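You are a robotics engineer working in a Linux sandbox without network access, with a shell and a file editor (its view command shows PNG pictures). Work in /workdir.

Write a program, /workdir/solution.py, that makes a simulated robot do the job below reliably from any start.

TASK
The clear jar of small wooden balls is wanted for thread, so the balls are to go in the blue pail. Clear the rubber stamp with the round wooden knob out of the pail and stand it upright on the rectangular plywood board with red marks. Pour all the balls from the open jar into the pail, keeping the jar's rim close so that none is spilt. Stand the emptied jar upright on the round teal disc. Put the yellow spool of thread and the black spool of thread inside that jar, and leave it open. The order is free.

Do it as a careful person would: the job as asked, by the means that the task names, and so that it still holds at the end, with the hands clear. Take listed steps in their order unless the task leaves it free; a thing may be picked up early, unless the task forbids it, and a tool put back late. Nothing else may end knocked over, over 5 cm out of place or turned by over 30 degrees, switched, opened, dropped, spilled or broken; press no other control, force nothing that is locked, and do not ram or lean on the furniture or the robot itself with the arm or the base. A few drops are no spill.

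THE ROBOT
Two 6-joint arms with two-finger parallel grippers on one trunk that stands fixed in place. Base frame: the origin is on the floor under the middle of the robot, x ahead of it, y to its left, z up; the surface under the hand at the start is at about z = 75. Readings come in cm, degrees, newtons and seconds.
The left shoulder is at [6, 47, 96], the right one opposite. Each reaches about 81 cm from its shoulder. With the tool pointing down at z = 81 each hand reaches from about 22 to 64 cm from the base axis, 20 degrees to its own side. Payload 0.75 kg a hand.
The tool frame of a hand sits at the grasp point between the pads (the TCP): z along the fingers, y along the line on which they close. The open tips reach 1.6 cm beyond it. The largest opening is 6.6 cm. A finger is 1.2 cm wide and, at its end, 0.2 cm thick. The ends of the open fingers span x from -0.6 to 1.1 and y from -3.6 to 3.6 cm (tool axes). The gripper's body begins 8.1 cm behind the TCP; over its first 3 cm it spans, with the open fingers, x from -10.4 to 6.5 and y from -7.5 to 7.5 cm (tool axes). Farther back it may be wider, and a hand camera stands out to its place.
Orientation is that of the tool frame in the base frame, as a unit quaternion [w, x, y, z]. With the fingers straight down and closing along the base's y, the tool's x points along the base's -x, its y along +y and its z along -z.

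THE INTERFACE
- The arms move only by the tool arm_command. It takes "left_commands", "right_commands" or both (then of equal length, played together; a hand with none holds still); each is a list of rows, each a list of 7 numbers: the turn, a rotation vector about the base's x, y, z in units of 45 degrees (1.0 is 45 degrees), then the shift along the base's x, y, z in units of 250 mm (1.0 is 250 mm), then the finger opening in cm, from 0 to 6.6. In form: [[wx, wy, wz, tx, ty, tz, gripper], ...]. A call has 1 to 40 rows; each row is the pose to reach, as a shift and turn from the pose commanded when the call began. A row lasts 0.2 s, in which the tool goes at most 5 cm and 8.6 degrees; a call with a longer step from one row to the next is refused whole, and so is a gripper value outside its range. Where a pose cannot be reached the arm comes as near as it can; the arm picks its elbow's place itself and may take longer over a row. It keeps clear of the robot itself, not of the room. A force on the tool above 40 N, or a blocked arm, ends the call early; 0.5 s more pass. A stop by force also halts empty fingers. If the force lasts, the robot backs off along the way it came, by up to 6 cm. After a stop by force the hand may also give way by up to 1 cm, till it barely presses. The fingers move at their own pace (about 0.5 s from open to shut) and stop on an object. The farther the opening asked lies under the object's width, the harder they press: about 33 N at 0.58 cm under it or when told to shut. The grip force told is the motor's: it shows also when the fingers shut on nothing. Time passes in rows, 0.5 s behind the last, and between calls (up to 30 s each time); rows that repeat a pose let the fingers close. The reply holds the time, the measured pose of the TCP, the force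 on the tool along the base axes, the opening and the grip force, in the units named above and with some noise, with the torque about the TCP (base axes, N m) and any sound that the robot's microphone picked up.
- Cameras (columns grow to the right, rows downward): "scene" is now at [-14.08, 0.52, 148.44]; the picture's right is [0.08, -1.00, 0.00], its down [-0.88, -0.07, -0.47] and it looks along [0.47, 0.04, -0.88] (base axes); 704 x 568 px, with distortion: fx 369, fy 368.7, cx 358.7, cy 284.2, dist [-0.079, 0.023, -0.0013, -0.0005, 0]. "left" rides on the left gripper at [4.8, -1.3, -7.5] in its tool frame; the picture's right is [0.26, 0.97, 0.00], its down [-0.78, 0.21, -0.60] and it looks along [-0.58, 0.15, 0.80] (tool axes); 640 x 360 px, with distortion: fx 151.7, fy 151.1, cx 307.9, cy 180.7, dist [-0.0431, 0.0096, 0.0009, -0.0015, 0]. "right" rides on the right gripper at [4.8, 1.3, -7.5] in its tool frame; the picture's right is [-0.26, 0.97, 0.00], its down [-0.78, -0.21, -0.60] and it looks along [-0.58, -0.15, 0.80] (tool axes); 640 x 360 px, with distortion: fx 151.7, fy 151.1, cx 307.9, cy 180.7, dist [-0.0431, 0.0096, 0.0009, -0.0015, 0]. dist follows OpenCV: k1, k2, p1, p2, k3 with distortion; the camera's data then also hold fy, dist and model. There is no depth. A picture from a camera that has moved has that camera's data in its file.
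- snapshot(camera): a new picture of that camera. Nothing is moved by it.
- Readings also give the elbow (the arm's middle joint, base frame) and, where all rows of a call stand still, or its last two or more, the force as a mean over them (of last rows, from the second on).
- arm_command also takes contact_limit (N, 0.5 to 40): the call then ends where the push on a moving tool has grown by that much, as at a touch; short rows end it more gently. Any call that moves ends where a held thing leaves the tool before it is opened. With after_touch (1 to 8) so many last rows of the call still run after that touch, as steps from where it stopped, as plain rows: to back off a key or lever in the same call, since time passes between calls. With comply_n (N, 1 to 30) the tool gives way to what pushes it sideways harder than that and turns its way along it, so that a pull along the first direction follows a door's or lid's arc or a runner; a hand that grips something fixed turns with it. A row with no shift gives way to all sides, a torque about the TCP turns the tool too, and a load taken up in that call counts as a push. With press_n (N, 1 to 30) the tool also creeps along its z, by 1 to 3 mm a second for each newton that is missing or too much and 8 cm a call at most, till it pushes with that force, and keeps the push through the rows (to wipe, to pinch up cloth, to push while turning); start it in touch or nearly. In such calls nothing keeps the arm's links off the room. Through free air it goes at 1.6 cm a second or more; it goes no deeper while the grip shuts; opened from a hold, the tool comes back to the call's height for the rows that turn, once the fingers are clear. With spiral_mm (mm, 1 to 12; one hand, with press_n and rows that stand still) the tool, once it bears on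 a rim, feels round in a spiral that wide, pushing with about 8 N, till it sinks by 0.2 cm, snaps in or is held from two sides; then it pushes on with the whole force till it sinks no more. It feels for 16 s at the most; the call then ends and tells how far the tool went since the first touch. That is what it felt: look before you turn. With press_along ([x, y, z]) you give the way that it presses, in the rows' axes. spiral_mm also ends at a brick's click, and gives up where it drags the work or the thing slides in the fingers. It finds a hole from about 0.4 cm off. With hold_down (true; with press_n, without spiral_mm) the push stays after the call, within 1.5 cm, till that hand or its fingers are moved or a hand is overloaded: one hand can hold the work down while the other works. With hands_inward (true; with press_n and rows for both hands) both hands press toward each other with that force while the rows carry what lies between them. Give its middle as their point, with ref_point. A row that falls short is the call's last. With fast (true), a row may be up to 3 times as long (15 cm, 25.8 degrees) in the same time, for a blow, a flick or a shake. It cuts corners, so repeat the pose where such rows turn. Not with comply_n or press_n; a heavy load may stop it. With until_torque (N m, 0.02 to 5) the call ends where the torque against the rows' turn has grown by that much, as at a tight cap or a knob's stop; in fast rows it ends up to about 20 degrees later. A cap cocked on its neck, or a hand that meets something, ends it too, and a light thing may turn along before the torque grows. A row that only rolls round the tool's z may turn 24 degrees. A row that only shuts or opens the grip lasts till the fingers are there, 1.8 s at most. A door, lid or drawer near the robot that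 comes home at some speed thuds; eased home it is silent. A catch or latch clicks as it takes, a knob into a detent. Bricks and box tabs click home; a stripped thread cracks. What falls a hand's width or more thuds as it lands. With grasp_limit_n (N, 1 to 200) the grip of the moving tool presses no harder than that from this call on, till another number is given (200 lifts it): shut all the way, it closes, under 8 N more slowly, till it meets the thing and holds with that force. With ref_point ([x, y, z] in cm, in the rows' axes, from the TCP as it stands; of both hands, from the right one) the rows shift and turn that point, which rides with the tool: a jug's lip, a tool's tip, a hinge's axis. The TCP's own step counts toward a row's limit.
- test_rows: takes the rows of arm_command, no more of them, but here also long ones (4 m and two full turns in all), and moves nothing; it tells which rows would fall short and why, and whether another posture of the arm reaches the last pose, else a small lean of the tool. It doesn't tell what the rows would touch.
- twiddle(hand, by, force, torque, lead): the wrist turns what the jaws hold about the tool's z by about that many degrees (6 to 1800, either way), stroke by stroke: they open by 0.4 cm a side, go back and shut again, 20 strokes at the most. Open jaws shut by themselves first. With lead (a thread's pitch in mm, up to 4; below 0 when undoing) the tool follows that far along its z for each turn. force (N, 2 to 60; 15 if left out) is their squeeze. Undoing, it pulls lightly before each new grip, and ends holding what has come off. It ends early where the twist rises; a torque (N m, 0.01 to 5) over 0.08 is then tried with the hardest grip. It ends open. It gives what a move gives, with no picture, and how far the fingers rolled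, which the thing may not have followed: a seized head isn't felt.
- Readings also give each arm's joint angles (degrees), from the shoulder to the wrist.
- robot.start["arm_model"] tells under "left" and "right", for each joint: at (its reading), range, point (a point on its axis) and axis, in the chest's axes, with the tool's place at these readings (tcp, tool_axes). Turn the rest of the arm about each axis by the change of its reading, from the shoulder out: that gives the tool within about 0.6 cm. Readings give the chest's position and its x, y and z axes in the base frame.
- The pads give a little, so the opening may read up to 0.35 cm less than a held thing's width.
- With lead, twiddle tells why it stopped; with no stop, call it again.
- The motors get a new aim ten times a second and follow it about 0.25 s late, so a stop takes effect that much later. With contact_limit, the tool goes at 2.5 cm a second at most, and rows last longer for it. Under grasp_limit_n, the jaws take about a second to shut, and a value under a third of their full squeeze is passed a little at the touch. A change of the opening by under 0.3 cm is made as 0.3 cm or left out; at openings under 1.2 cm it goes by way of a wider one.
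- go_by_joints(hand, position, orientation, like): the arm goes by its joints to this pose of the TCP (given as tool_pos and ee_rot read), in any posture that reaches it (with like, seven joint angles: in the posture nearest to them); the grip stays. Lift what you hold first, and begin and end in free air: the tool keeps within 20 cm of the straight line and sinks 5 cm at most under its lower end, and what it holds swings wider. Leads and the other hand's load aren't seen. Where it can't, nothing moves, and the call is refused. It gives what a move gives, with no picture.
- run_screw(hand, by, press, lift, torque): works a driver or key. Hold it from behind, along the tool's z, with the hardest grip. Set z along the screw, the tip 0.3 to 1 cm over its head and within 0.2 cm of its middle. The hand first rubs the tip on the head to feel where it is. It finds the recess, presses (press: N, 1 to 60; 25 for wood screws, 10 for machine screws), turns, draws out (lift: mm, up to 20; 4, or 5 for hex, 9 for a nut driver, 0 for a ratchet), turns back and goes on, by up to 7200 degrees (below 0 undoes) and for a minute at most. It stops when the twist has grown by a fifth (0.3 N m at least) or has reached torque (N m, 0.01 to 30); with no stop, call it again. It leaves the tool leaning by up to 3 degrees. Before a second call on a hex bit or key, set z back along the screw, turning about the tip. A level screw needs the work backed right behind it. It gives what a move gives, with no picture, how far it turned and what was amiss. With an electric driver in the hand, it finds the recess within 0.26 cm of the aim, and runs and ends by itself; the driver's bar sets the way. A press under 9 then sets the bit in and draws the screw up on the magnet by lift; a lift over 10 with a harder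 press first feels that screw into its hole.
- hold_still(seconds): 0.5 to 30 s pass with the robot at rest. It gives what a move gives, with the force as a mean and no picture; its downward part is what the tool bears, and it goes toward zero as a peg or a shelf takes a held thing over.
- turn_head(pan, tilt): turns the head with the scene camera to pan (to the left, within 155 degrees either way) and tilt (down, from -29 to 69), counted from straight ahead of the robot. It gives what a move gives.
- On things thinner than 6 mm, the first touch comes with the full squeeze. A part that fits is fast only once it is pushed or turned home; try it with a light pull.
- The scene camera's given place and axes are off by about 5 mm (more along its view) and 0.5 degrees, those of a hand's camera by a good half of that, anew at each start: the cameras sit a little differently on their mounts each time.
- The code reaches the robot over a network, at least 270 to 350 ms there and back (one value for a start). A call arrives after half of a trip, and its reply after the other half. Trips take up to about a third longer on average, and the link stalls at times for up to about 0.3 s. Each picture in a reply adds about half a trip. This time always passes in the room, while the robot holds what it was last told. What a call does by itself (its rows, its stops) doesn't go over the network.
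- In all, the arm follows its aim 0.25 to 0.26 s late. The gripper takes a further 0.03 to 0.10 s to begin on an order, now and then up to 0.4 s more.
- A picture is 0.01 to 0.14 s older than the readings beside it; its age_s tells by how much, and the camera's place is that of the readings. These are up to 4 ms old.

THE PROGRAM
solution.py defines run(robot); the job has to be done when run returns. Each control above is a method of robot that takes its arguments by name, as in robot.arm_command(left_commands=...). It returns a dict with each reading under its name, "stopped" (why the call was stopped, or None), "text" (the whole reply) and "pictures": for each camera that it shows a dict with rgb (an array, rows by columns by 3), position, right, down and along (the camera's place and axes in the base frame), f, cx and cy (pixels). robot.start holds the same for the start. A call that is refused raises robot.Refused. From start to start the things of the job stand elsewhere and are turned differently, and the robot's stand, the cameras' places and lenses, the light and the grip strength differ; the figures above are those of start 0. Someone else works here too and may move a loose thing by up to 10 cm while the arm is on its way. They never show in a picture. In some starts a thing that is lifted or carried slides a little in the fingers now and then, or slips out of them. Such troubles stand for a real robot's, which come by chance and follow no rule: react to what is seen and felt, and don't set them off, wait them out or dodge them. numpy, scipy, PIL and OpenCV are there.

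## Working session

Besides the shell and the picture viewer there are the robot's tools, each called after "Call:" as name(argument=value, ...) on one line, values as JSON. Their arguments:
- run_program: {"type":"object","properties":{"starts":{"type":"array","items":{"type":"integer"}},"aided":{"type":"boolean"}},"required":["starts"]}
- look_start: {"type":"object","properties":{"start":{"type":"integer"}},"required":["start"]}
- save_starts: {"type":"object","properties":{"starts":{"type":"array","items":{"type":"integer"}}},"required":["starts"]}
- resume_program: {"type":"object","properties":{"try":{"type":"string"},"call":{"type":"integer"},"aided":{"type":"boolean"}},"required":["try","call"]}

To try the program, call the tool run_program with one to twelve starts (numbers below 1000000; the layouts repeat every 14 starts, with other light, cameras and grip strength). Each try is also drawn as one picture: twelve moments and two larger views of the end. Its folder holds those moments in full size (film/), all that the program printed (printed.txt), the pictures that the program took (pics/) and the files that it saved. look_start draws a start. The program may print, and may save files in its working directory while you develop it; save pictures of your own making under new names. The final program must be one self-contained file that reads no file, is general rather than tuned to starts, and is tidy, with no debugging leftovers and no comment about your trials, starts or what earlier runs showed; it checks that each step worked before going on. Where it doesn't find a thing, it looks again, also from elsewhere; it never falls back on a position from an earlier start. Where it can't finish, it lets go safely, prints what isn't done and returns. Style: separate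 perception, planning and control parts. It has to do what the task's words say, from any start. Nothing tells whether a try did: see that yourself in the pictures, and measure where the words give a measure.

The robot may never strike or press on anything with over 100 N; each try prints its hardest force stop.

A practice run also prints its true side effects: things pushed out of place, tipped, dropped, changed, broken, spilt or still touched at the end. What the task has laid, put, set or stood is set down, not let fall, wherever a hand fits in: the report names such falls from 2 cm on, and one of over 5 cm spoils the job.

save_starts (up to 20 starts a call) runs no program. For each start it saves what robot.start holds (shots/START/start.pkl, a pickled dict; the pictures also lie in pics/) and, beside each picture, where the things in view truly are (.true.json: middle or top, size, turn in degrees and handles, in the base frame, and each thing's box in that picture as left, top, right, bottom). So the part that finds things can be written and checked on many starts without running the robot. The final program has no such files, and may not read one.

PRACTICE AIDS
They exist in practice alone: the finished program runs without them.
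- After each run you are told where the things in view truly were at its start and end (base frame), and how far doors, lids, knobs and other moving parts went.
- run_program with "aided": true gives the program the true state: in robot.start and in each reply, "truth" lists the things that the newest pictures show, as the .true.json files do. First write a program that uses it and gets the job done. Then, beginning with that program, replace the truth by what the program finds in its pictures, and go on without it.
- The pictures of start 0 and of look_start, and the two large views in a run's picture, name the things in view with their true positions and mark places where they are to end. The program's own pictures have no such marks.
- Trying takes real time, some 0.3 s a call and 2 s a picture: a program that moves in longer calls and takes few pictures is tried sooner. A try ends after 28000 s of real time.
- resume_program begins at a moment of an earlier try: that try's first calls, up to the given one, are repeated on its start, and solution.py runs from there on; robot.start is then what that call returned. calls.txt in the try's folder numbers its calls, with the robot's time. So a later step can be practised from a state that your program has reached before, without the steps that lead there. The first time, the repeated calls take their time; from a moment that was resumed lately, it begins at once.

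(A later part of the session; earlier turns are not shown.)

```bash
cd /workdir && ls -R src dev | head -50 && cat src/a_common.py
```

```text
dev:
geo.py
mont.py
probe_lib.py
reg.py
t_scene.py

src:
a_common.py
b_perception.py
"""Empty the jar of wooden balls into the pail and keep the two thread spools in it.

Lengths are in cm and angles in degrees unless noted. Places are given in the frame in which
the head camera sees the table; each hand finds its own pose in that frame from its camera.
"""
from collections import namedtuple

import cv2
import numpy as np
from scipy.ndimage import gaussian_filter1d
from scipy.optimize import least_squares
from scipy.spatial.transform import Rotation

# Sizes of the things.
TABLE = 75.0
PAIL_RADIUS, PAIL_FOOT_RADIUS, PAIL_HEIGHT, PAIL_FLOOR = 9.55, 7.7, 17.0, 0.4
KNOB_RADIUS, KNOB_HEIGHT, STAMP_RADIUS = 1.6, 6.2, 3.5
BOARD_LENGTH, BOARD_WIDTH, BOARD_HEIGHT = 16.0, 8.0, 0.6
DISC_RADIUS, DISC_HEIGHT = 4.5, 0.5
JAR_RADIUS, JAR_HEIGHT, JAR_FLOOR, NECK_RADIUS, MOUTH_RADIUS = 2.88, 8.0, 0.4, 2.5, 2.28
SPOOL_RADIUS, SPOOL_HEIGHT, THREAD_RADIUS = 1.4, 4.3, 1.25
RIM = TABLE + PAIL_HEIGHT

# The gripper, in tool axes.
OPEN = 6.6
TIP = 1.6
PAD_X = 0.3

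UP = np.array([0.0, 0.0, 1.0])


class Setback(Exception):
    """A step did not go as planned; it can be tried again after a new look."""


# ======================================================================================
# Geometry
# ======================================================================================

class Pose(namedtuple("Pose", "p R")):
    """A frame: origin p, and axes as the columns of R."""

    def to_world(self, points):
        return np.asarray(points, float) @ self.R.T + self.p

    def to_local(self, points):
        return (np.asarray(points, float) - self.p) @ self.R

    def carry(self, other):
        return Pose(self.to_world(other.p), self.R @ other.R)

    def inverse(self):
        return Pose(-self.p @ self.R, self.R.T)

    def shifted(self, shift):
        return Pose(self.p + shift, self.R)

    def blend(self, other, share):
        return Pose(self.p + share * (other.p - self.p),
                    turn(share * turn_of(other.R @ self.R.T)) @ self.R)


def turn(vector):
    """Rotation matrix of a rotation vector in radians."""
    return cv2.Rodrigues(np.asarray(vector, float))[0]


def turn_of(matrix):
    return Rotation.from_matrix(matrix).as_rotvec()


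def unit(vector):
    return vector / np.maximum(np.linalg.norm(vector, axis=-1, keepdims=True), 1e-9)


def at_height(place, z):
    return np.array([place[0], place[1], z])


def flat_distance(a, b):
    return float(np.hypot(a[0] - b[0], a[1] - b[1]))


def ring(radius, z=0.0, count=12, span=(0, 360)):
    angles = np.radians(span[0] + (span[1] - span[0]) * (np.arange(count) + 0.5) / count)
    return np.column_stack([radius * np.cos(angles), radius * np.sin(angles), np.full(count, z)])


def lattice(*axes):
    return np.stack(np.meshgrid(*axes, indexing="ij"), -1).reshape(-1, len(axes))


def finger_points(opening, length=9.5, step=1.0):
    """Edges of the two wedge-shaped fingers, in tool axes."""
    points = []
    for back in np.arange(0.0, length + 1e-6, step):
        half = 0.55 + 0.28 * min(back, 7.0)
        for out in (0.05 * back, 0.1 + 0.39 * min(back, 6.6)):
            points += [(PAD_X + a * half, b * (opening / 2 + out), TIP - back)
                       for a in (-1, 0, 1) for b in (-1, 1)]
    return np.array(points)
```

```bash
cd /workdir && cat src/b_perception.py
```

```text
# ======================================================================================
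# Perception
# ======================================================================================

# A colour is (brightness, red over green, green over blue) in logs, relative to the table top.
Colour = namedtuple("Colour", "mean spread")
TEAL = Colour((0.2, -0.42, -0.19), (0.6, 0.12, 0.12))
WHITE = Colour((0.55, -0.13, -0.16), (0.3, 0.12, 0.12))
PLYWOOD = Colour((0.2, 0.04, 0.11), (0.4, 0.1, 0.12))
RED = Colour((-0.14, 0.42, 0.08), (0.5, 0.17, 0.18))
BALLS = Colour((-0.6, 0.02, 0.12), (0.45, 0.1, 0.14))
THREADS = {"yellow": Colour((-0.4, 0.02, 0.95), (0.6, 0.15, 0.45)),
           "black": Colour((-1.5, -0.09, -0.24), (0.55, 0.2, 0.25))}

# Weights of red, green and blue that make an outline stand out.
BRIGHTNESS = np.array([1, 1, 1]) / 3
BLUENESS = np.array([-1.0, 0.4, 0.6])
WARMTH = np.array([1.0, -0.5, -0.15])
YELLOWNESS = np.array([0.5, 0.5, -1.0])
WHITENESS = np.array([0.0, 0.0, 1.0])

WORK_ZONE = ((22.0, 66.0), (-52.0, 52.0))
MAP_ZONE = ((22.0, 88.0), (-60.0, 54.0))

Circle = namedtuple("Circle", "centre scale support")


class View:
    """One picture with its camera model."""

    def __init__(self, picture):
        self.rgb = picture["rgb"].astype(np.float32)
        left, _, right = np.linalg.svd(
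            np.column_stack([picture["right"], picture["down"], picture["along"]]))
        self.pose = Pose(np.array(picture["position"], float), left @ right)
        self.matrix = np.array([[picture["f"], 0, picture["cx"]],
                                [0, picture.get("fy", picture["f"]), picture["cy"]], [0, 0, 1.0]])
        self.distortion = np.array(picture.get("dist", np.zeros(5)), float)
        self.hidden = np.zeros(self.rgb.shape[:2], np.uint8)
        self.table = None

    def project(self, points, pose=None):
        local = (pose or self.pose).to_local(points)
        depth = np.maximum(local[..., 2], 1e-3)
        x, y = np.clip(local[..., 0] / depth, -4, 4), np.clip(local[..., 1] / depth, -4, 4)
        k1, k2, p1, p2, k3 = self.distortion
        r2 = np.minimum(x * x + y * y, 8.0)
        gain = 1 + r2 * (k1 + r2 * (k2 + r2 * k3))
        u = x * gain + 2 * p1 * x * y + p2 * (r2 + 2 * x * x)
        v = y * gain + 2 * p2 * x * y + p1 * (r2 + 2 * y * y)
        pixels = np.stack([u, v], -1) * self.matrix.diagonal()[:2] + self.matrix[:2, 2]
        return np.where(local[..., 2:] > 0.1, pixels, -1e4)

    def rays(self, pixels):
        """Unit sight lines in the camera's own axes."""
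        flat = cv2.undistortPointsIter(np.asarray(pixels, float).reshape(-1, 1, 2), self.matrix,
                                       self.distortion, None, None, (3, 20, 1e-6)).reshape(-1, 2)
        return unit(np.column_stack([flat, np.ones(len(flat))])).reshape(*pixels.shape[:-1], 3)

    def sample(self, image, points):
        """Values of a one-channel image at points in space; NaN where the picture has none."""
        pixels = self.project(points).astype(np.float32)
        count = pixels.size // 2
        padded = np.resize(pixels, (-(-count // 1024), 1024, 2))
        image = np.where(self.hidden, np.nan, image).astype(np.float32)
        values = cv2.remap(image, padded, None, cv2.INTER_LINEAR, borderValue=np.nan)
        return values.ravel()[:count].reshape(pixels.shape[:-1])

    def hide(self, points):
        """Ignore the part of the picture that a convex body covers."""
        hull = cv2.convexHull(np.round(self.project(points)).astype(np.int32))
        cv2.fillConvexPoly(self.hidden, hull, 1)
        cv2.polylines(self.hidden, [hull], True, 1, 5)

    def channel(self, weights):
        return (self.rgb / self.table) @ weights

    def tint(self):
        logs = np.log((self.rgb + 8) / (self.table + 8))
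        return np.dstack([logs.mean(2), logs[..., 0] - logs[..., 1], logs[..., 1] - logs[..., 2]])

    def likeness(self, colour):
        return np.exp(-0.5 * (((self.tint() - colour.mean) / colour.spread) ** 2).sum(2))


def table_colour(view):
    """Colour of the bare table top in this camera, the reference for all other colours."""
    points = lattice(np.arange(32, 58, 0.7), np.arange(-45, 45, 0.7), [TABLE])
    seen = np.column_stack([view.sample(view.rgb[..., k], points) for k in range(3)])
    seen = seen[np.isfinite(seen).all(1)]
    seen = seen[(seen[:, 0] > seen[:, 2]) & (seen.sum(1) > 150)]
    if len(seen) < 100:
        raise Setback("the table is not in view")
    return np.median(seen, axis=0)


def seen_mean(values, least=0.4):
    """Mean over the last axis of what is in view; NaN if too little of it is."""
    seen = np.isfinite(values)
    count = seen.sum(-1)
    total = np.where(seen, values, 0).sum(-1) / np.maximum(count, 1)
    return np.where(count >= least * values.shape[-1], total, np.nan)


def around(place, reach):
    return (place[0] - reach, place[0] + reach), (place[1] - reach, place[1] + reach)


class Spots:
    """Candidate places on a level, each with axes (toward the camera, sideways, up)."""

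    def __init__(self, view, zone, step, z):
        self.view = view
        self.places = lattice(np.arange(*zone[0], step), np.arange(*zone[1], step), [z])
        toward = unit((view.pose.p - self.places) * [1, 1, 0] + 1e-6 * np.array([1, 0, 0]))
        self.axes = np.stack([toward, np.cross(UP, toward), np.broadcast_to(UP, toward.shape)], 1)

    def sample(self, image, pattern):
        return self.view.sample(image, self.places[:, None] + np.asarray(pattern) @ self.axes)

    def mean(self, image, pattern):
        return seen_mean(self.sample(image, pattern))

    def best(self, score, least):
        score = np.nan_to_num(score, nan=-1.0)
        index = score.argmax()
        self.view.score = score[index]
        return self.places[index] if score[index] >= least else None


def edge_offsets(view, image, points, normals, reach):
    """How far along each normal the image falls most steeply, and by how much."""
    steps = np.linspace(-reach, reach, 41)
    profile = view.sample(image, points[:, None] + steps[:, None] * normals[:, None])
    pixel = np.linalg.norm(points - view.pose.p, axis=1).mean() / view.matrix[0, 0]
    width = max(0.7 * pixel / (steps[1] - steps[0]), 0.7)
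    fall = np.nan_to_num(-gaussian_filter1d(profile, width, axis=1, order=1))
    peak = np.clip(fall.argmax(1), 1, len(steps) - 2)
    before, top, after = (fall[np.arange(len(peak)), peak + k] for k in (-1, 0, 1))
    fine = np.clip(0.5 * (after - before) / np.maximum(2 * top - before - after, 1e-9), -1, 1)
    is_peak = (top >= before) & (top >= after) & (before != 0) & (after != 0)
    return steps[peak] + fine * (steps[1] - steps[0]), np.where(is_peak, 3.5 * width * top, 0.0)


def fit_circle(view, image, centre, radius, reach, contrast, normal=UP, slack=0.1):
    """Fit the outline of a circle that is brighter than its surroundings in the image."""
    first = unit(np.cross(normal, [0.8, 0.6, 0.0]))
    plane = np.array([first, np.cross(normal, first)])
    spokes = ring(1.0, count=72)[:, :2]
    design = np.column_stack([spokes, np.ones(len(spokes))])
    pixel = np.linalg.norm(centre - view.pose.p) / view.matrix[0, 0]
    size = radius
    for narrowing in (1.0, 0.7, 0.5):
        offsets, strength = edge_offsets(view, image, centre + size * spokes @ plane,
                                         spokes @ plane, max(narrowing * reach, 3 * pixel))
        strong = strength > contrast
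        fix = np.zeros(3)
        for tolerance in np.geomspace(max(reach, pixel), 0.6 * pixel, 6):
            weight = strong / (1 + ((offsets - design @ fix) / tolerance) ** 2)
            hold = pixel / (slack * radius)
            fix = np.linalg.lstsq(np.vstack([design * weight[:, None], np.diag([0.1, 0.1, hold])]),
                                  np.r_[offsets * weight, 0, 0, hold * (radius - size)], rcond=None)[0]
        centre, size = centre + fix[:2] @ plane, size + fix[2]
    support = np.mean(strong & (np.abs(offsets - design @ fix) < pixel))
    return Circle(centre, size / radius, support)


def ranged(view, circle):
    """Centre of a fitted circle of known size, with its distance taken from how large it looks."""
    return view.pose.p + (circle.centre - view.pose.p) / circle.scale


def find_pail(view, zone=WORK_ZONE):
    blue = np.clip((-0.15 - view.tint()[..., 1]) / 0.2, 0, 1)
    spots = Spots(view, zone, 0.7, RIM)
    inside = np.vstack([ring(0.88 * PAIL_RADIUS, count=20), ring(0.6 * PAIL_RADIUS)])
    outside = ring(1.12 * PAIL_RADIUS, count=16, span=(70, 290))
    place = spots.best(spots.mean(blue, inside) - spots.mean(blue, outside), 0.55)
    if place is None:
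        return None
    rim = fit_circle(view, view.channel(BLUENESS), place, PAIL_RADIUS, 1.6, 0.15, slack=0.005)
    return at_height(rim.centre, TABLE) if rim.support > 0.25 else None


def find_disc(view, zone=WORK_ZONE):
    teal = view.likeness(TEAL)
    spots = Spots(view, zone, 0.5, TABLE + DISC_HEIGHT)
    inside = ring(DISC_RADIUS - 0.6, count=20)
    outside = ring(DISC_RADIUS + 0.8, count=20)
    place = spots.best(spots.mean(teal, inside) - spots.mean(teal, outside), 0.45)
    if place is None:
        return None
    edge = fit_circle(view, view.channel(BLUENESS), place, DISC_RADIUS, 0.9, 0.15, slack=0.02)
    return edge.centre if edge.support > 0.4 else None


def find_board(view, zone=WORK_ZONE):
    """Middle of the plywood board: found by its red marks, then placed by its four edges."""
    red = view.likeness(RED)
    spots = Spots(view, zone, 0.6, TABLE + BOARD_HEIGHT)
    marks = spots.mean(red, np.vstack([ring(0.7, count=5), ring(1.4, count=9), ring(2.1)]))
    wood = spots.mean(view.likeness(PLYWOOD), ring(3.4, count=16))
    place = spots.best(np.sqrt(np.minimum(marks, 0.4) * wood), 0.25)
    if place is None:
        return None
    yellow = np.clip(view.channel(YELLOWNESS), 0.0, 0.2)
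    ends = lattice([-BOARD_LENGTH / 2, BOARD_LENGTH / 2], np.linspace(-3, 3, 7), [0])
    sides = lattice(np.linspace(-7, 7, 12), [-BOARD_WIDTH / 2, BOARD_WIDTH / 2], [0])
    border = np.vstack([ends, sides])
    outward = np.sign(np.vstack([ends * [1, 0, 0], sides * [0, 1, 0]]))
    yaw = 0.0
    for reach, step, yaws, margin in ((2.0, 0.5, np.arange(0, 180, 6), 0.7),
                                      (0.6, 0.15, np.arange(-4, 5), 0.3)):
        places = place + lattice(*[np.arange(-reach, reach + 1e-6, step)] * 2, [0])
        turns = np.array([turn(np.radians(yaw + extra) * UP).T for extra in yaws])
        inner, outer = (view.sample(yellow, places[:, None, None] + (border + k * outward) @ turns)
                        for k in (-margin, margin))
        contrast = np.nan_to_num(inner - outer).mean(-1)
        index = np.unravel_index(contrast.argmax(), contrast.shape)
        place, yaw = places[index[0]], yaw + yaws[index[1]]
    return place


def find_spool(view, name, zone=WORK_ZONE):
    """Foot of the standing spool with thread of this colour."""
    white, thread = view.likeness(WHITE), view.likeness(THREADS[name])
    spots = Spots(view, zone, 0.3, TABLE)
    top = spots.mean(white, ring(0.9, SPOOL_HEIGHT, 8))
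    body = spots.mean(thread, np.vstack([ring(THREAD_RADIUS, z, 3, (-45, 45)) for z in (0.9, 1.8, 2.7)]))
    beside = spots.mean(thread, lattice([0, 1], [-2.0, 2.0], [1.8]))
    place = spots.best(np.sqrt(top * np.maximum(body - beside, 0)), 0.5)
    if place is None:
        return None
    flange = fit_flange(view, place + SPOOL_HEIGHT * UP, slack=0.01)
    return at_height(flange.centre, TABLE) if flange.support > 0.3 else place


def fit_flange(view, centre, slack=0.1):
    return fit_circle(view, view.channel(WHITENESS), centre, SPOOL_RADIUS, 0.7, 0.2, slack=slack)


def find_full_jar(view, zone=WORK_ZONE):
    """Foot of the jar, by the mottled heap of balls in it."""
    brightness = view.tint()[..., 0]
    spots = Spots(view, zone, 0.4, TABLE)
    heap = np.vstack([ring(2.3, z, 7, (-65, 65)) for z in (1.0, 1.8, 2.6)] + [ring(1.2, 3.0, 7)])
    beside = np.vstack([ring(3.7, 0.0, 7, (-80, 80)), lattice([0], [-3.6, 3.6], [1.5, 3.0])])
    shade = spots.sample(brightness, heap)
    grain = seen_mean(np.abs(shade - spots.sample(brightness, heap + [0.2, 0.4, 0.0])))
    darker = seen_mean(np.clip(spots.sample(brightness, beside) - seen_mean(shade)[:, None], 0, 0.6))
    colour = spots.mean(view.likeness(BALLS), heap)
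    return spots.best(colour * darker / 0.6 * np.minimum(grain / 0.1, 1), 0.25)


def fit_jar_sides(view, foot):
    """Refine the jar's foot from the two upright edges of its body, seen from nearby."""
    distance = flat_distance(foot, view.pose.p)
    away = unit((foot - view.pose.p) * [1, 1, 0])
    side = np.cross(UP, away)
    step = 0.03
    across = np.arange(-5.0, 5.0, step)
    points = foot + across[:, None, None] * side + np.linspace(0.8, 4.6, 24)[:, None] * UP
    image = view.sample(view.channel(BRIGHTNESS), points)
    rise = gaussian_filter1d(image, 2.0, axis=0, order=1) / (gaussian_filter1d(image, 8.0, axis=0) + 0.1)
    rise = np.nan_to_num(np.clip(rise, -0.04, 0.04)).mean(1)
    width = across[None, :] - across[:, None]
    expected = 2 * distance * np.tan(np.arcsin(JAR_RADIUS / distance))
    score = np.where(np.abs(width / expected - 1) < 0.12,
                     np.sqrt(np.outer(np.maximum(-rise, 0), np.maximum(rise, 0))), 0)
    first, second = np.unravel_index(score.argmax(), score.shape)
    view.score = score[first, second]
    if score[first, second] < 0.005:
        return None
    low, high = np.arctan(across[[first, second]] / distance)
    middle = (low + high) / 2
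    sight = np.cos(middle) * away + np.sin(middle) * side
    return at_height(view.pose.p + JAR_RADIUS / np.sin((high - low) / 2) * sight, foot[2])


def find_knob(view, near, reach):
    """Centre of the stamp's knob, seen from above against the pail."""
    warm = view.channel(WARMTH)
    spots = Spots(view, around(near, reach), 0.2, near[2])
    inside = spots.mean(warm, np.vstack([ring(0.5, count=4), ring(1.15)]))
    place = spots.best(inside - spots.mean(warm, ring(2.1, count=20)), 0.04)
    if place is None:
        return None
    edge = fit_circle(view, warm, place, KNOB_RADIUS, 0.6, 0.03, unit(view.pose.p - place))
    return edge if edge.support > 0.4 else None


def find_camera_mount(view, tool):
    """How far the hand camera sits from its stated place, in tool axes, by the open fingertips."""
    points, normals, tangents = [], [], []
    for side in (-1, 1):
        near, far = np.array([0.84, side * 3.32, TIP]), np.array([-0.15, side * 3.32, TIP])
        edges = ((far, near - far, (0, 0, 1), np.linspace(0.25, 0.75, 5)),
                 (far, np.array([-0.27, side * 0.05, -1]), (-1, 0, 0.25), np.linspace(0.3, 2, 8)),
                 (near + [0, side * 0.15, 0], np.array([0.22, side * 0.39, -1]), (1, 0, 0.25),
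                  np.linspace(0.3, 2, 8)))
        for start, direction, normal, shares in edges:
            points += [start + share * direction for share in shares]
            normals += [normal] * len(shares)
            tangents += [direction] * len(shares)
    points, normals = tool.to_world(points), unit(np.array(normals)) @ tool.R.T
    along = unit(view.project(points + 0.01 * np.array(tangents) @ tool.R.T) - view.project(points))
    across = np.column_stack([-along[:, 1], along[:, 0]])
    dark = -view.rgb.mean(2)
    shift = np.zeros(3)
    for reach, image, scale in ((1.2, np.maximum(dark, -70), 2.0), (0.8, np.maximum(dark, -70), 1.0),
                                (0.4, dark, 0.5), (0.3, dark, 0.5)):
        offsets, _ = edge_offsets(view, image, points - shift, normals, reach)
        found = view.project(points - shift + offsets[:, None] * normals)
        fit = least_squares(lambda s: np.r_[((view.project(points - s) - found) * across).sum(1), s],
                            shift, loss="cauchy", f_scale=scale)
        shift = fit.x
    return shift @ tool.R, np.mean(np.abs(fit.fun[:-3]) < 0.7)


def match_table(view, survey, sights, pose, search, least):
    """Points of the table top in the head camera's picture, and the pixels that show them here."""
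    def features(rgb):
        logs = np.log(rgb + 12)
        grey = logs.mean(2)
        return np.dstack([grey, 1.2 * (logs[..., 0] - logs[..., 2]), 2.5 * (logs[..., 1] - grey)])

    half = 8
    rays = sights @ pose.R.T
    points = pose.p + rays * ((TABLE + 0.2 - pose.p[2]) / np.minimum(rays[..., 2:], -1e-3))
    valid = rays[..., 2] < -0.2
    for axis, (low, high) in enumerate(MAP_ZONE):
        valid &= (points[..., axis] > low) & (points[..., axis] < high)
    expected = cv2.remap(features(survey.rgb), survey.project(points).astype(np.float32), None,
                         cv2.INTER_LINEAR)
    expected = cv2.GaussianBlur(expected, (0, 0), 0.7)
    actual = cv2.GaussianBlur(features(view.rgb), (0, 0), 0.8)
    valid = cv2.erode(valid.astype(np.uint8), np.ones((2 * half + 3,) * 2), borderValue=0)
    corners = sum(cv2.cornerMinEigenVal(np.ascontiguousarray(expected[..., k]), 7) for k in range(3))
    corners *= valid * (1 - view.hidden)
    rows, columns = np.nonzero((corners == cv2.dilate(corners, np.ones((7, 7))))
                               & (corners > 0.002 * corners.max()))
    places, pixels = [], []
    for index in np.argsort(-corners[rows, columns])[:400]:
        v, u = rows[index], columns[index]
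        top, left = max(0, v - half - search), max(0, u - half - search)
        score = cv2.matchTemplate(actual[top:v + half + search + 1, left:u + half + search + 1],
                                  expected[v - half:v + half + 1, u - half:u + half + 1],
                                  cv2.TM_CCOEFF_NORMED)
        _, peak, _, (a, b) = cv2.minMaxLoc(score)
        if peak > least and 0 < a < score.shape[1] - 1 and 0 < b < score.shape[0] - 1:
            before = np.array([score[b, a - 1], score[b - 1, a]])
            after = np.array([score[b, a + 1], score[b + 1, a]])
            fine = 0.5 * (after - before) / (2 * peak - before - after + 1e-9)
            places.append(points[v, u])
            pixels.append(np.array([left + a + half, top + b + half]) + fine)
    return np.array(places), np.array(pixels)


def commonest_turn(seen, wanted):
    """The small rotation that brings the most sight lines onto their targets."""
    best, most = np.eye(3), 0.0
    for pair in np.random.default_rng(0).integers(len(seen), size=(200, 2)):
        left, _, right = np.linalg.svd(wanted[pair].T @ seen[pair])
        guess = left @ np.diag([1, 1, np.linalg.det(left @ right)]) @ right
        count = np.exp(-(np.linalg.norm(seen @ guess.T - wanted, axis=1) / 0.02) ** 2).sum()
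        if count > most and np.trace(guess) > 2.97:
            best, most = guess, count
    return best


def locate_hand(view, survey, camera_pose, error, spread):
    """The hand's pose error (turn in radians, shift) that lines its picture up with the survey.

    camera_pose maps an error to the camera's pose; error and spread are the prior.
    """
    height, width = view.hidden.shape
    sights = view.rays(lattice(np.arange(height), np.arange(width))[:, ::-1]).reshape(height, width, 3)
    estimate = error.copy()
    for search, least, scales in ((24, 0.7, (3, 3, 2, 2)), (5, 0.8, (1.5, 1.5, 1, 1)),
                                  (3, 0.8, (1.2, 0.8, 0.8, 0.8))):
        pose = camera_pose(estimate)
        places, pixels = match_table(view, survey, sights, pose, search, least)
        if len(places) < 12:
            return None
        if search > 5:
            rough = commonest_turn(view.rays(pixels) @ pose.R.T, unit(places - pose.p))
            estimate[:3] += turn_of(rough)
            estimate[3:] += pose.p - camera_pose(estimate).p

        def misfit(guess):
            return view.project(places, camera_pose(guess)) - pixels

        for scale in scales:
            weight = 1 / (1 + (misfit(estimate) ** 2).sum(1, keepdims=True) / scale ** 2)
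            estimate = least_squares(lambda e: np.r_[(misfit(e) * weight).ravel(), (e - error) / spread],
                                     estimate, method="lm").x
    view.matches = (np.linalg.norm(misfit(estimate), axis=1) < 1.2).sum()
    return estimate if view.matches >= 12 else None
```

```bash
cd /workdir && cat dev/geo.py && cat dev/probe_lib.py && cat solution.py | head -120
```

```text
import numpy as np, cv2, json, pickle
from scipy.spatial.transform import Rotation as Rot
def q2R(q): return Rot.from_quat([q[1],q[2],q[3],q[0]]).as_matrix()
def R2q(R):
    x,y,z,w=Rot.from_matrix(R).as_quat(); return [float(w),float(x),float(y),float(z)]
def rv(v): return Rot.from_rotvec(v).as_matrix()
def logR(R): return Rot.from_matrix(R).as_rotvec()
def tool_R(heading, pitch, roll=0.0):
    h,p=np.radians([heading,pitch])
    z=np.array([np.cos(h)*np.cos(p),np.sin(h)*np.cos(p),-np.sin(p)])
    y=np.array([-np.sin(h),np.cos(h),0]); x=np.cross(y,z)
    return np.column_stack([x,y,z])@rv([0,0,np.radians(roll)])
class Cam:
    def __init__(s,pic):
        s.rgb=pic.get('rgb'); s.p=np.array(pic['position'],float)
        R=np.column_stack([pic['right'],pic['down'],pic['along']]); u,_,v=np.linalg.svd(R); s.R=u@v
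        s.K=np.array([[pic['f'],0,pic['cx']],[0,pic.get('fy',pic['f']),pic['cy']],[0,0,1.]])
        s.d=np.array(pic.get('dist',[0]*5),float)
    def project(s,P,R=None,p=None):
        R=s.R if R is None else R; p=s.p if p is None else p
        X=(np.asarray(P,float)-p)@R
        z=np.maximum(X[...,2],1e-3); x=X[...,0]/z; y=X[...,1]/z
        r2=np.minimum(x*x+y*y,25.); k1,k2,p1,p2,k3=s.d
        g=1+r2*(k1+r2*(k2+r2*k3))
        xd=x*g+2*p1*x*y+p2*(r2+2*x*x); yd=y*g+p1*(r2+2*y*y)+2*p2*x*y
        return np.stack([s.K[0,0]*xd+s.K[0,2],s.K[1,1]*yd+s.K[1,2]],-1)
    def rays(s,uv):
        uv=np.asarray(uv,float); sh=uv.shape[:-1]
        n=cv2.undistortPointsIter(uv.reshape(-1,1,2),s.K,s.d,None,None,(3,40,1e-9)).reshape(-1,2)
        d=np.c_[n,np.ones(len(n))]@s.R.T
        return (d/np.linalg.norm(d,axis=1,keepdims=True)).reshape(sh+(3,))
    def on_plane(s,uv,z):
        d=s.rays(uv); return s.p+d*((z-s.p[2])/d[...,2])[...,None]
    def ortho(s,x0,x1,y0,y1,res,z=75.,img=None):
        xs=np.arange(x1,x0,-res); ys=np.arange(y1,y0,-res)
        P=np.stack(np.broadcast_arrays(xs[:,None],ys[None,:],z),-1)
        uv=s.project(P).astype(np.float32)
        uv[((P-s.p)@s.R[:,2])<0.5]=-10
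        return cv2.remap(s.rgb if img is None else img,uv[...,0],uv[...,1],cv2.INTER_CUBIC)
def load(path):
    pic=json.load(open(path+'.json')); pic['rgb']=cv2.imread(path+'.png')[...,::-1].copy(); return pic
def fk(model,q,chest=np.array([0,0,96.])):
    R=np.eye(3); t=np.zeros(3)
    for i in range(7):
        a=np.array(model['axis'][i]); n=np.linalg.norm(a)
        if n<0.5: continue
        Ri=rv(a/n*np.radians(q[i]-model['at'][i])); p=np.array(model['point'][i])
        t=t+R@(p-Ri@p); R=R@Ri
    return R@np.array(model['tcp'])+t+chest, R@np.array(model['tool_axes']).T

SIDE={'left':-1,'right':1}
UP=np.hypot(5.96,30.); UPA=np.arctan2(5.96,30.); FORE=30.; TOOL=19.98
def Rz(a): c,s=np.cos(a),np.sin(a); return np.array([[c,-s,0],[s,c,0],[0,0,1.]])
def Ry(a): c,s=np.cos(a),np.sin(a); return np.array([[c,0,s],[0,1,0],[-s,0,c]])
def shoulder(h): return np.array([6.,-47*SIDE[h],96.])
def ik(h,p,R,branch=1):
    s=SIDE[h]; w=np.asarray(p)-TOOL*R[:,2]-shoulder(h); d=np.linalg.norm(w)
    if d>UP+FORE-0.05: return None
    yaw=np.arctan2(w[1],w[0]); a=np.arctan2(np.hypot(w[0],w[1]),w[2])
    u=a-np.arccos((UP*UP+d*d-FORE*FORE)/(2*UP*d)); f=a+np.arccos((FORE*FORE+d*d-UP*UP)/(2*FORE*d))
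    W=(Rz(yaw)@Ry(f)).T@R
    q5=branch*np.arccos(np.clip(W[2,2],-1,1)); q4=np.arctan2(branch*W[1,2],branch*W[0,2]); q6=np.arctan2(branch*W[2,1],-branch*W[2,0])
    return np.degrees([s*yaw,u-UPA,0,f-(u-UPA),s*q4,q5,s*q6])
import numpy as np, pickle, time
from scipy.spatial.transform import Rotation as Rot
def q2R(q): return Rot.from_quat([q[1],q[2],q[3],q[0]]).as_matrix()
def rv(v): return Rot.from_rotvec(v).as_matrix()
def tool_R(heading, pitch, roll=0.0):
    """heading: azimuth of fingers (deg); pitch: below horizontal (90 = down); roll about tool z"""
    h,p=np.radians([heading,pitch])
    z=np.array([np.cos(h)*np.cos(p),np.sin(h)*np.cos(p),-np.sin(p)])
    y=np.array([-np.sin(h),np.cos(h),0]); x=np.cross(y,z)
    return np.column_stack([x,y,z])@rv([0,0,np.radians(roll)])
class Bot:
    def __init__(s,robot):
        s.r=robot; s.last=robot.start; s.log=[]
        s.cmd={h:(np.array(s.last[h+'_tool_pos']),q2R(s.last[h+'_ee_rot'])) for h in('left','right')}
        s.grip={'left':6.6,'right':6.6}
    def meas(s,h): return np.array(s.last[h+'_tool_pos']),q2R(s.last[h+'_ee_rot'])
    def rec(s,tag,rep):
        s.log.append((tag,{k:v for k,v in rep.items()},{h:s.cmd[h] for h in s.cmd}))
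        if 'left_tool_pos' in rep or 'right_tool_pos' in rep: s.last={**s.last,**rep}
        return rep
    def move(s,h,p=None,R=None,grip=None,step=3.0,astep=6.0,hold=1,tag='',**kw):
        p0,R0=s.cmd[h]
        p=p0 if p is None else np.array(p,float); R=R0 if R is None else R
        if grip is not None: s.grip[h]=grip
        w=Rot.from_matrix(R@R0.T).as_rotvec()
        n=int(max(1,np.ceil(np.linalg.norm(p-p0)/step),np.ceil(np.degrees(np.linalg.norm(w))/astep)))
        rows=[list(np.degrees(w)*k/n/45)+list((p-p0)*k/n/25)+[s.grip[h]] for k in range(1,n+1)]
        rows+= [rows[-1]]*hold
        rows=[[float(x) for x in r] for r in rows]
        t=time.time()
        rep=s.r.arm_command(**{h+'_commands':rows},**kw)
        s.cmd[h]=(p,R); s.rec(tag,rep)
        pm,Rm=s.meas(h)
        print(tag,h,'cmd',p.round(2),'err',(pm-p).round(2),'rot',np.degrees(Rot.from_matrix(Rm@R.T).as_rotvec()).round(1),'stop',rep['stopped'],'F',rep[h+'_force'],'w',rep[h+'_gripper_width'],'pics',list(rep.get('pictures',{})),'t',rep['t'],'real %.1f'%(time.time()-t))
        return rep
    def snap(s,c,tag=''):
        return s.rec(tag,s.r.snapshot(camera=c))
    def save(s,name='log.pkl'): pickle.dump(s.log,open(name,'wb'))
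import numpy as np, cv2, json, pickle
from scipy.spatial.transform import Rotation as Rot
def q2R(q): return Rot.from_quat([q[1],q[2],q[3],q[0]]).as_matrix()
def R2q(R):
    x,y,z,w=Rot.from_matrix(R).as_quat(); return [float(w),float(x),float(y),float(z)]
def rv(v): return Rot.from_rotvec(v).as_matrix()
def logR(R): return Rot.from_matrix(R).as_rotvec()
def tool_R(heading, pitch, roll=0.0):
    h,p=np.radians([heading,pitch])
    z=np.array([np.cos(h)*np.cos(p),np.sin(h)*np.cos(p),-np.sin(p)])
    y=np.array([-np.sin(h),np.cos(h),0]); x=np.cross(y,z)
    return np.column_stack([x,y,z])@rv([0,0,np.radians(roll)])
class Cam:
    def __init__(s,pic):
        s.rgb=pic.get('rgb'); s.p=np.array(pic['position'],float)
        R=np.column_stack([pic['right'],pic['down'],pic['along']]); u,_,v=np.linalg.svd(R); s.R=u@v
        s.K=np.array([[pic['f'],0,pic['cx']],[0,pic.get('fy',pic['f']),pic['cy']],[0,0,1.]])
        s.d=np.array(pic.get('dist',[0]*5),float)
    def project(s,P,R=None,p=None):
        R=s.R if R is None else R; p=s.p if p is None else p
        X=(np.asarray(P,float)-p)@R
        z=np.maximum(X[...,2],1e-3); x=X[...,0]/z; y=X[...,1]/z
        r2=np.minimum(x*x+y*y,25.); k1,k2,p1,p2,k3=s.d
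        g=1+r2*(k1+r2*(k2+r2*k3))
        xd=x*g+2*p1*x*y+p2*(r2+2*x*x); yd=y*g+p1*(r2+2*y*y)+2*p2*x*y
        return np.stack([s.K[0,0]*xd+s.K[0,2],s.K[1,1]*yd+s.K[1,2]],-1)
    def rays(s,uv):
        uv=np.asarray(uv,float); sh=uv.shape[:-1]
        n=cv2.undistortPointsIter(uv.reshape(-1,1,2),s.K,s.d,None,None,(3,40,1e-9)).reshape(-1,2)
        d=np.c_[n,np.ones(len(n))]@s.R.T
        return (d/np.linalg.norm(d,axis=1,keepdims=True)).reshape(sh+(3,))
    def on_plane(s,uv,z):
        d=s.rays(uv); return s.p+d*((z-s.p[2])/d[...,2])[...,None]
    def ortho(s,x0,x1,y0,y1,res,z=75.,img=None):
        xs=np.arange(x1,x0,-res); ys=np.arange(y1,y0,-res)
        P=np.stack(np.broadcast_arrays(xs[:,None],ys[None,:],z),-1)
        uv=s.project(P).astype(np.float32)
        uv[((P-s.p)@s.R[:,2])<0.5]=-10
        return cv2.remap(s.rgb if img is None else img,uv[...,0],uv[...,1],cv2.INTER_CUBIC)
def load(path):
    pic=json.load(open(path+'.json')); pic['rgb']=cv2.imread(path+'.png')[...,::-1].copy(); return pic
def fk(model,q,chest=np.array([0,0,96.])):
    R=np.eye(3); t=np.zeros(3)
    for i in range(7):
        a=np.array(model['axis'][i]); n=np.linalg.norm(a)
        if n<0.5: continue
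        Ri=rv(a/n*np.radians(q[i]-model['at'][i])); p=np.array(model['point'][i])
        t=t+R@(p-Ri@p); R=R@Ri
    return R@np.array(model['tcp'])+t+chest, R@np.array(model['tool_axes']).T

SIDE={'left':-1,'right':1}
UP=np.hypot(5.96,30.); UPA=np.arctan2(5.96,30.); FORE=30.; TOOL=19.98
def Rz(a): c,s=np.cos(a),np.sin(a); return np.array([[c,-s,0],[s,c,0],[0,0,1.]])
def Ry(a): c,s=np.cos(a),np.sin(a); return np.array([[c,0,s],[0,1,0],[-s,0,c]])
def shoulder(h): return np.array([6.,-47*SIDE[h],96.])
def ik(h,p,R,branch=1):
    s=SIDE[h]; w=np.asarray(p)-TOOL*R[:,2]-shoulder(h); d=np.linalg.norm(w)
    if d>UP+FORE-0.05: return None
    yaw=np.arctan2(w[1],w[0]); a=np.arctan2(np.hypot(w[0],w[1]),w[2])
    u=a-np.arccos((UP*UP+d*d-FORE*FORE)/(2*UP*d)); f=a+np.arccos((FORE*FORE+d*d-UP*UP)/(2*FORE*d))
    W=(Rz(yaw)@Ry(f)).T@R
    q5=branch*np.arccos(np.clip(W[2,2],-1,1)); q4=np.arctan2(branch*W[1,2],branch*W[0,2]); q6=np.arctan2(branch*W[2,1],-branch*W[2,0])
    return np.degrees([s*yaw,u-UPA,0,f-(u-UPA),s*q4,q5,s*q6])
import numpy as np, pickle, time
from scipy.spatial.transform import Rotation as Rot
def q2R(q): return Rot.from_quat([q[1],q[2],q[3],q[0]]).as_matrix()
def rv(v): return Rot.from_rotvec(v).as_matrix()
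def tool_R(heading, pitch, roll=0.0):
    """heading: azimuth of fingers (deg); pitch: below horizontal (90 = down); roll about tool z"""
    h,p=np.radians([heading,pitch])
    z=np.array([np.cos(h)*np.cos(p),np.sin(h)*np.cos(p),-np.sin(p)])
    y=np.array([-np.sin(h),np.cos(h),0]); x=np.cross(y,z)
    return np.column_stack([x,y,z])@rv([0,0,np.radians(roll)])
class Bot:
    def __init__(s,robot):
        s.r=robot; s.last=robot.start; s.log=[]
        s.cmd={h:(np.array(s.last[h+'_tool_pos']),q2R(s.last[h+'_ee_rot'])) for h in('left','right')}
        s.grip={'left':6.6,'right':6.6}
    def meas(s,h): return np.array(s.last[h+'_tool_pos']),q2R(s.last[h+'_ee_rot'])
    def rec(s,tag,rep):
        s.log.append((tag,{k:v for k,v in rep.items()},{h:s.cmd[h] for h in s.cmd}))
        if 'left_tool_pos' in rep or 'right_tool_pos' in rep: s.last={**s.last,**rep}
        return rep
    def move(s,h,p=None,R=None,grip=None,step=3.0,astep=6.0,hold=1,tag='',**kw):
        p0,R0=s.cmd[h]
        p=p0 if p is None else np.array(p,float); R=R0 if R is None else R
        if grip is not None: s.grip[h]=grip
        w=Rot.from_matrix(R@R0.T).as_rotvec()
        n=int(max(1,np.ceil(np.linalg.norm(p-p0)/step),np.ceil(np.degrees(np.linalg.norm(w))/astep)))
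        rows=[list(np.degrees(w)*k/n/45)+list((p-p0)*k/n/25)+[s.grip[h]] for k in range(1,n+1)]
        rows+= [rows[-1]]*hold
        rows=[[float(x) for x in r] for r in rows]
        t=time.time()
        rep=s.r.arm_command(**{h+'_commands':rows},**kw)
        s.cmd[h]=(p,R); s.rec(tag,rep)
        pm,Rm=s.meas(h)
        print(tag,h,'cmd',p.round(2),'err',(pm-p).round(2),'rot',np.degrees(Rot.from_matrix(Rm@R.T).as_rotvec()).round(1),'stop',rep['stopped'],'F',rep[h+'_force'],'w',rep[h+'_gripper_width'],'pics',list(rep.get('pictures',{})),'t',rep['t'],'real %.1f'%(time.time()-t))
        return rep
    def snap(s,c,tag=''):
        return s.rec(tag,s.r.snapshot(camera=c))
    def save(s,name='log.pkl'): pickle.dump(s.log,open(name,'wb'))
def joints(b,h,p,R,br,tag=''):
    q=ik(h,np.array(p,float),R,br); print('ik',None if q is None else q.round(0))
    try:
        rep=b.r.go_by_joints(hand=h,position=[float(v) for v in p],orientation=R2q(R),like=[float(v) for v in q])
    except b.r.Refused as e:
        print('REFUSED',e); return
    b.cmd[h]=(np.array(p,float),R); b.rec(tag,rep); pm,Rm=b.meas(h)
    print(tag,'joints',rep[h+'_joint angles'],(pm-p).round(2),np.degrees(logR(Rm@R.T)).round(1),rep['t'])
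def run(robot):
    b=Bot(robot); b.rec('start',robot.start)
    b.rec('head',robot.turn_head(pan=-15,tilt=15))
    C=np.array(b.snap('scene','s')['pictures']['scene']['position'])
    p=np.array([22,-3,138.]); d=p+[0,-5,0]-C; d/=np.linalg.norm(d)
    z=np.cross([0,0,1],d); z/=np.linalg.norm(z)
    R0=np.column_stack([np.cross(np.cross(z,d),z)*-1,np.cross(z,-d),z])
    print(np.linalg.det(R0))
    joints(b,'right',p,R0@rv([0,0,np.pi/2]),1,'a') ; b.snap('scene','s')
    for a,g in((0,6.6),(0,2.8),(-90,2.8),(90,2.8),(180,2.8)):
        b.grip['right']=g; b.move('right',grip=g,hold=3)
```

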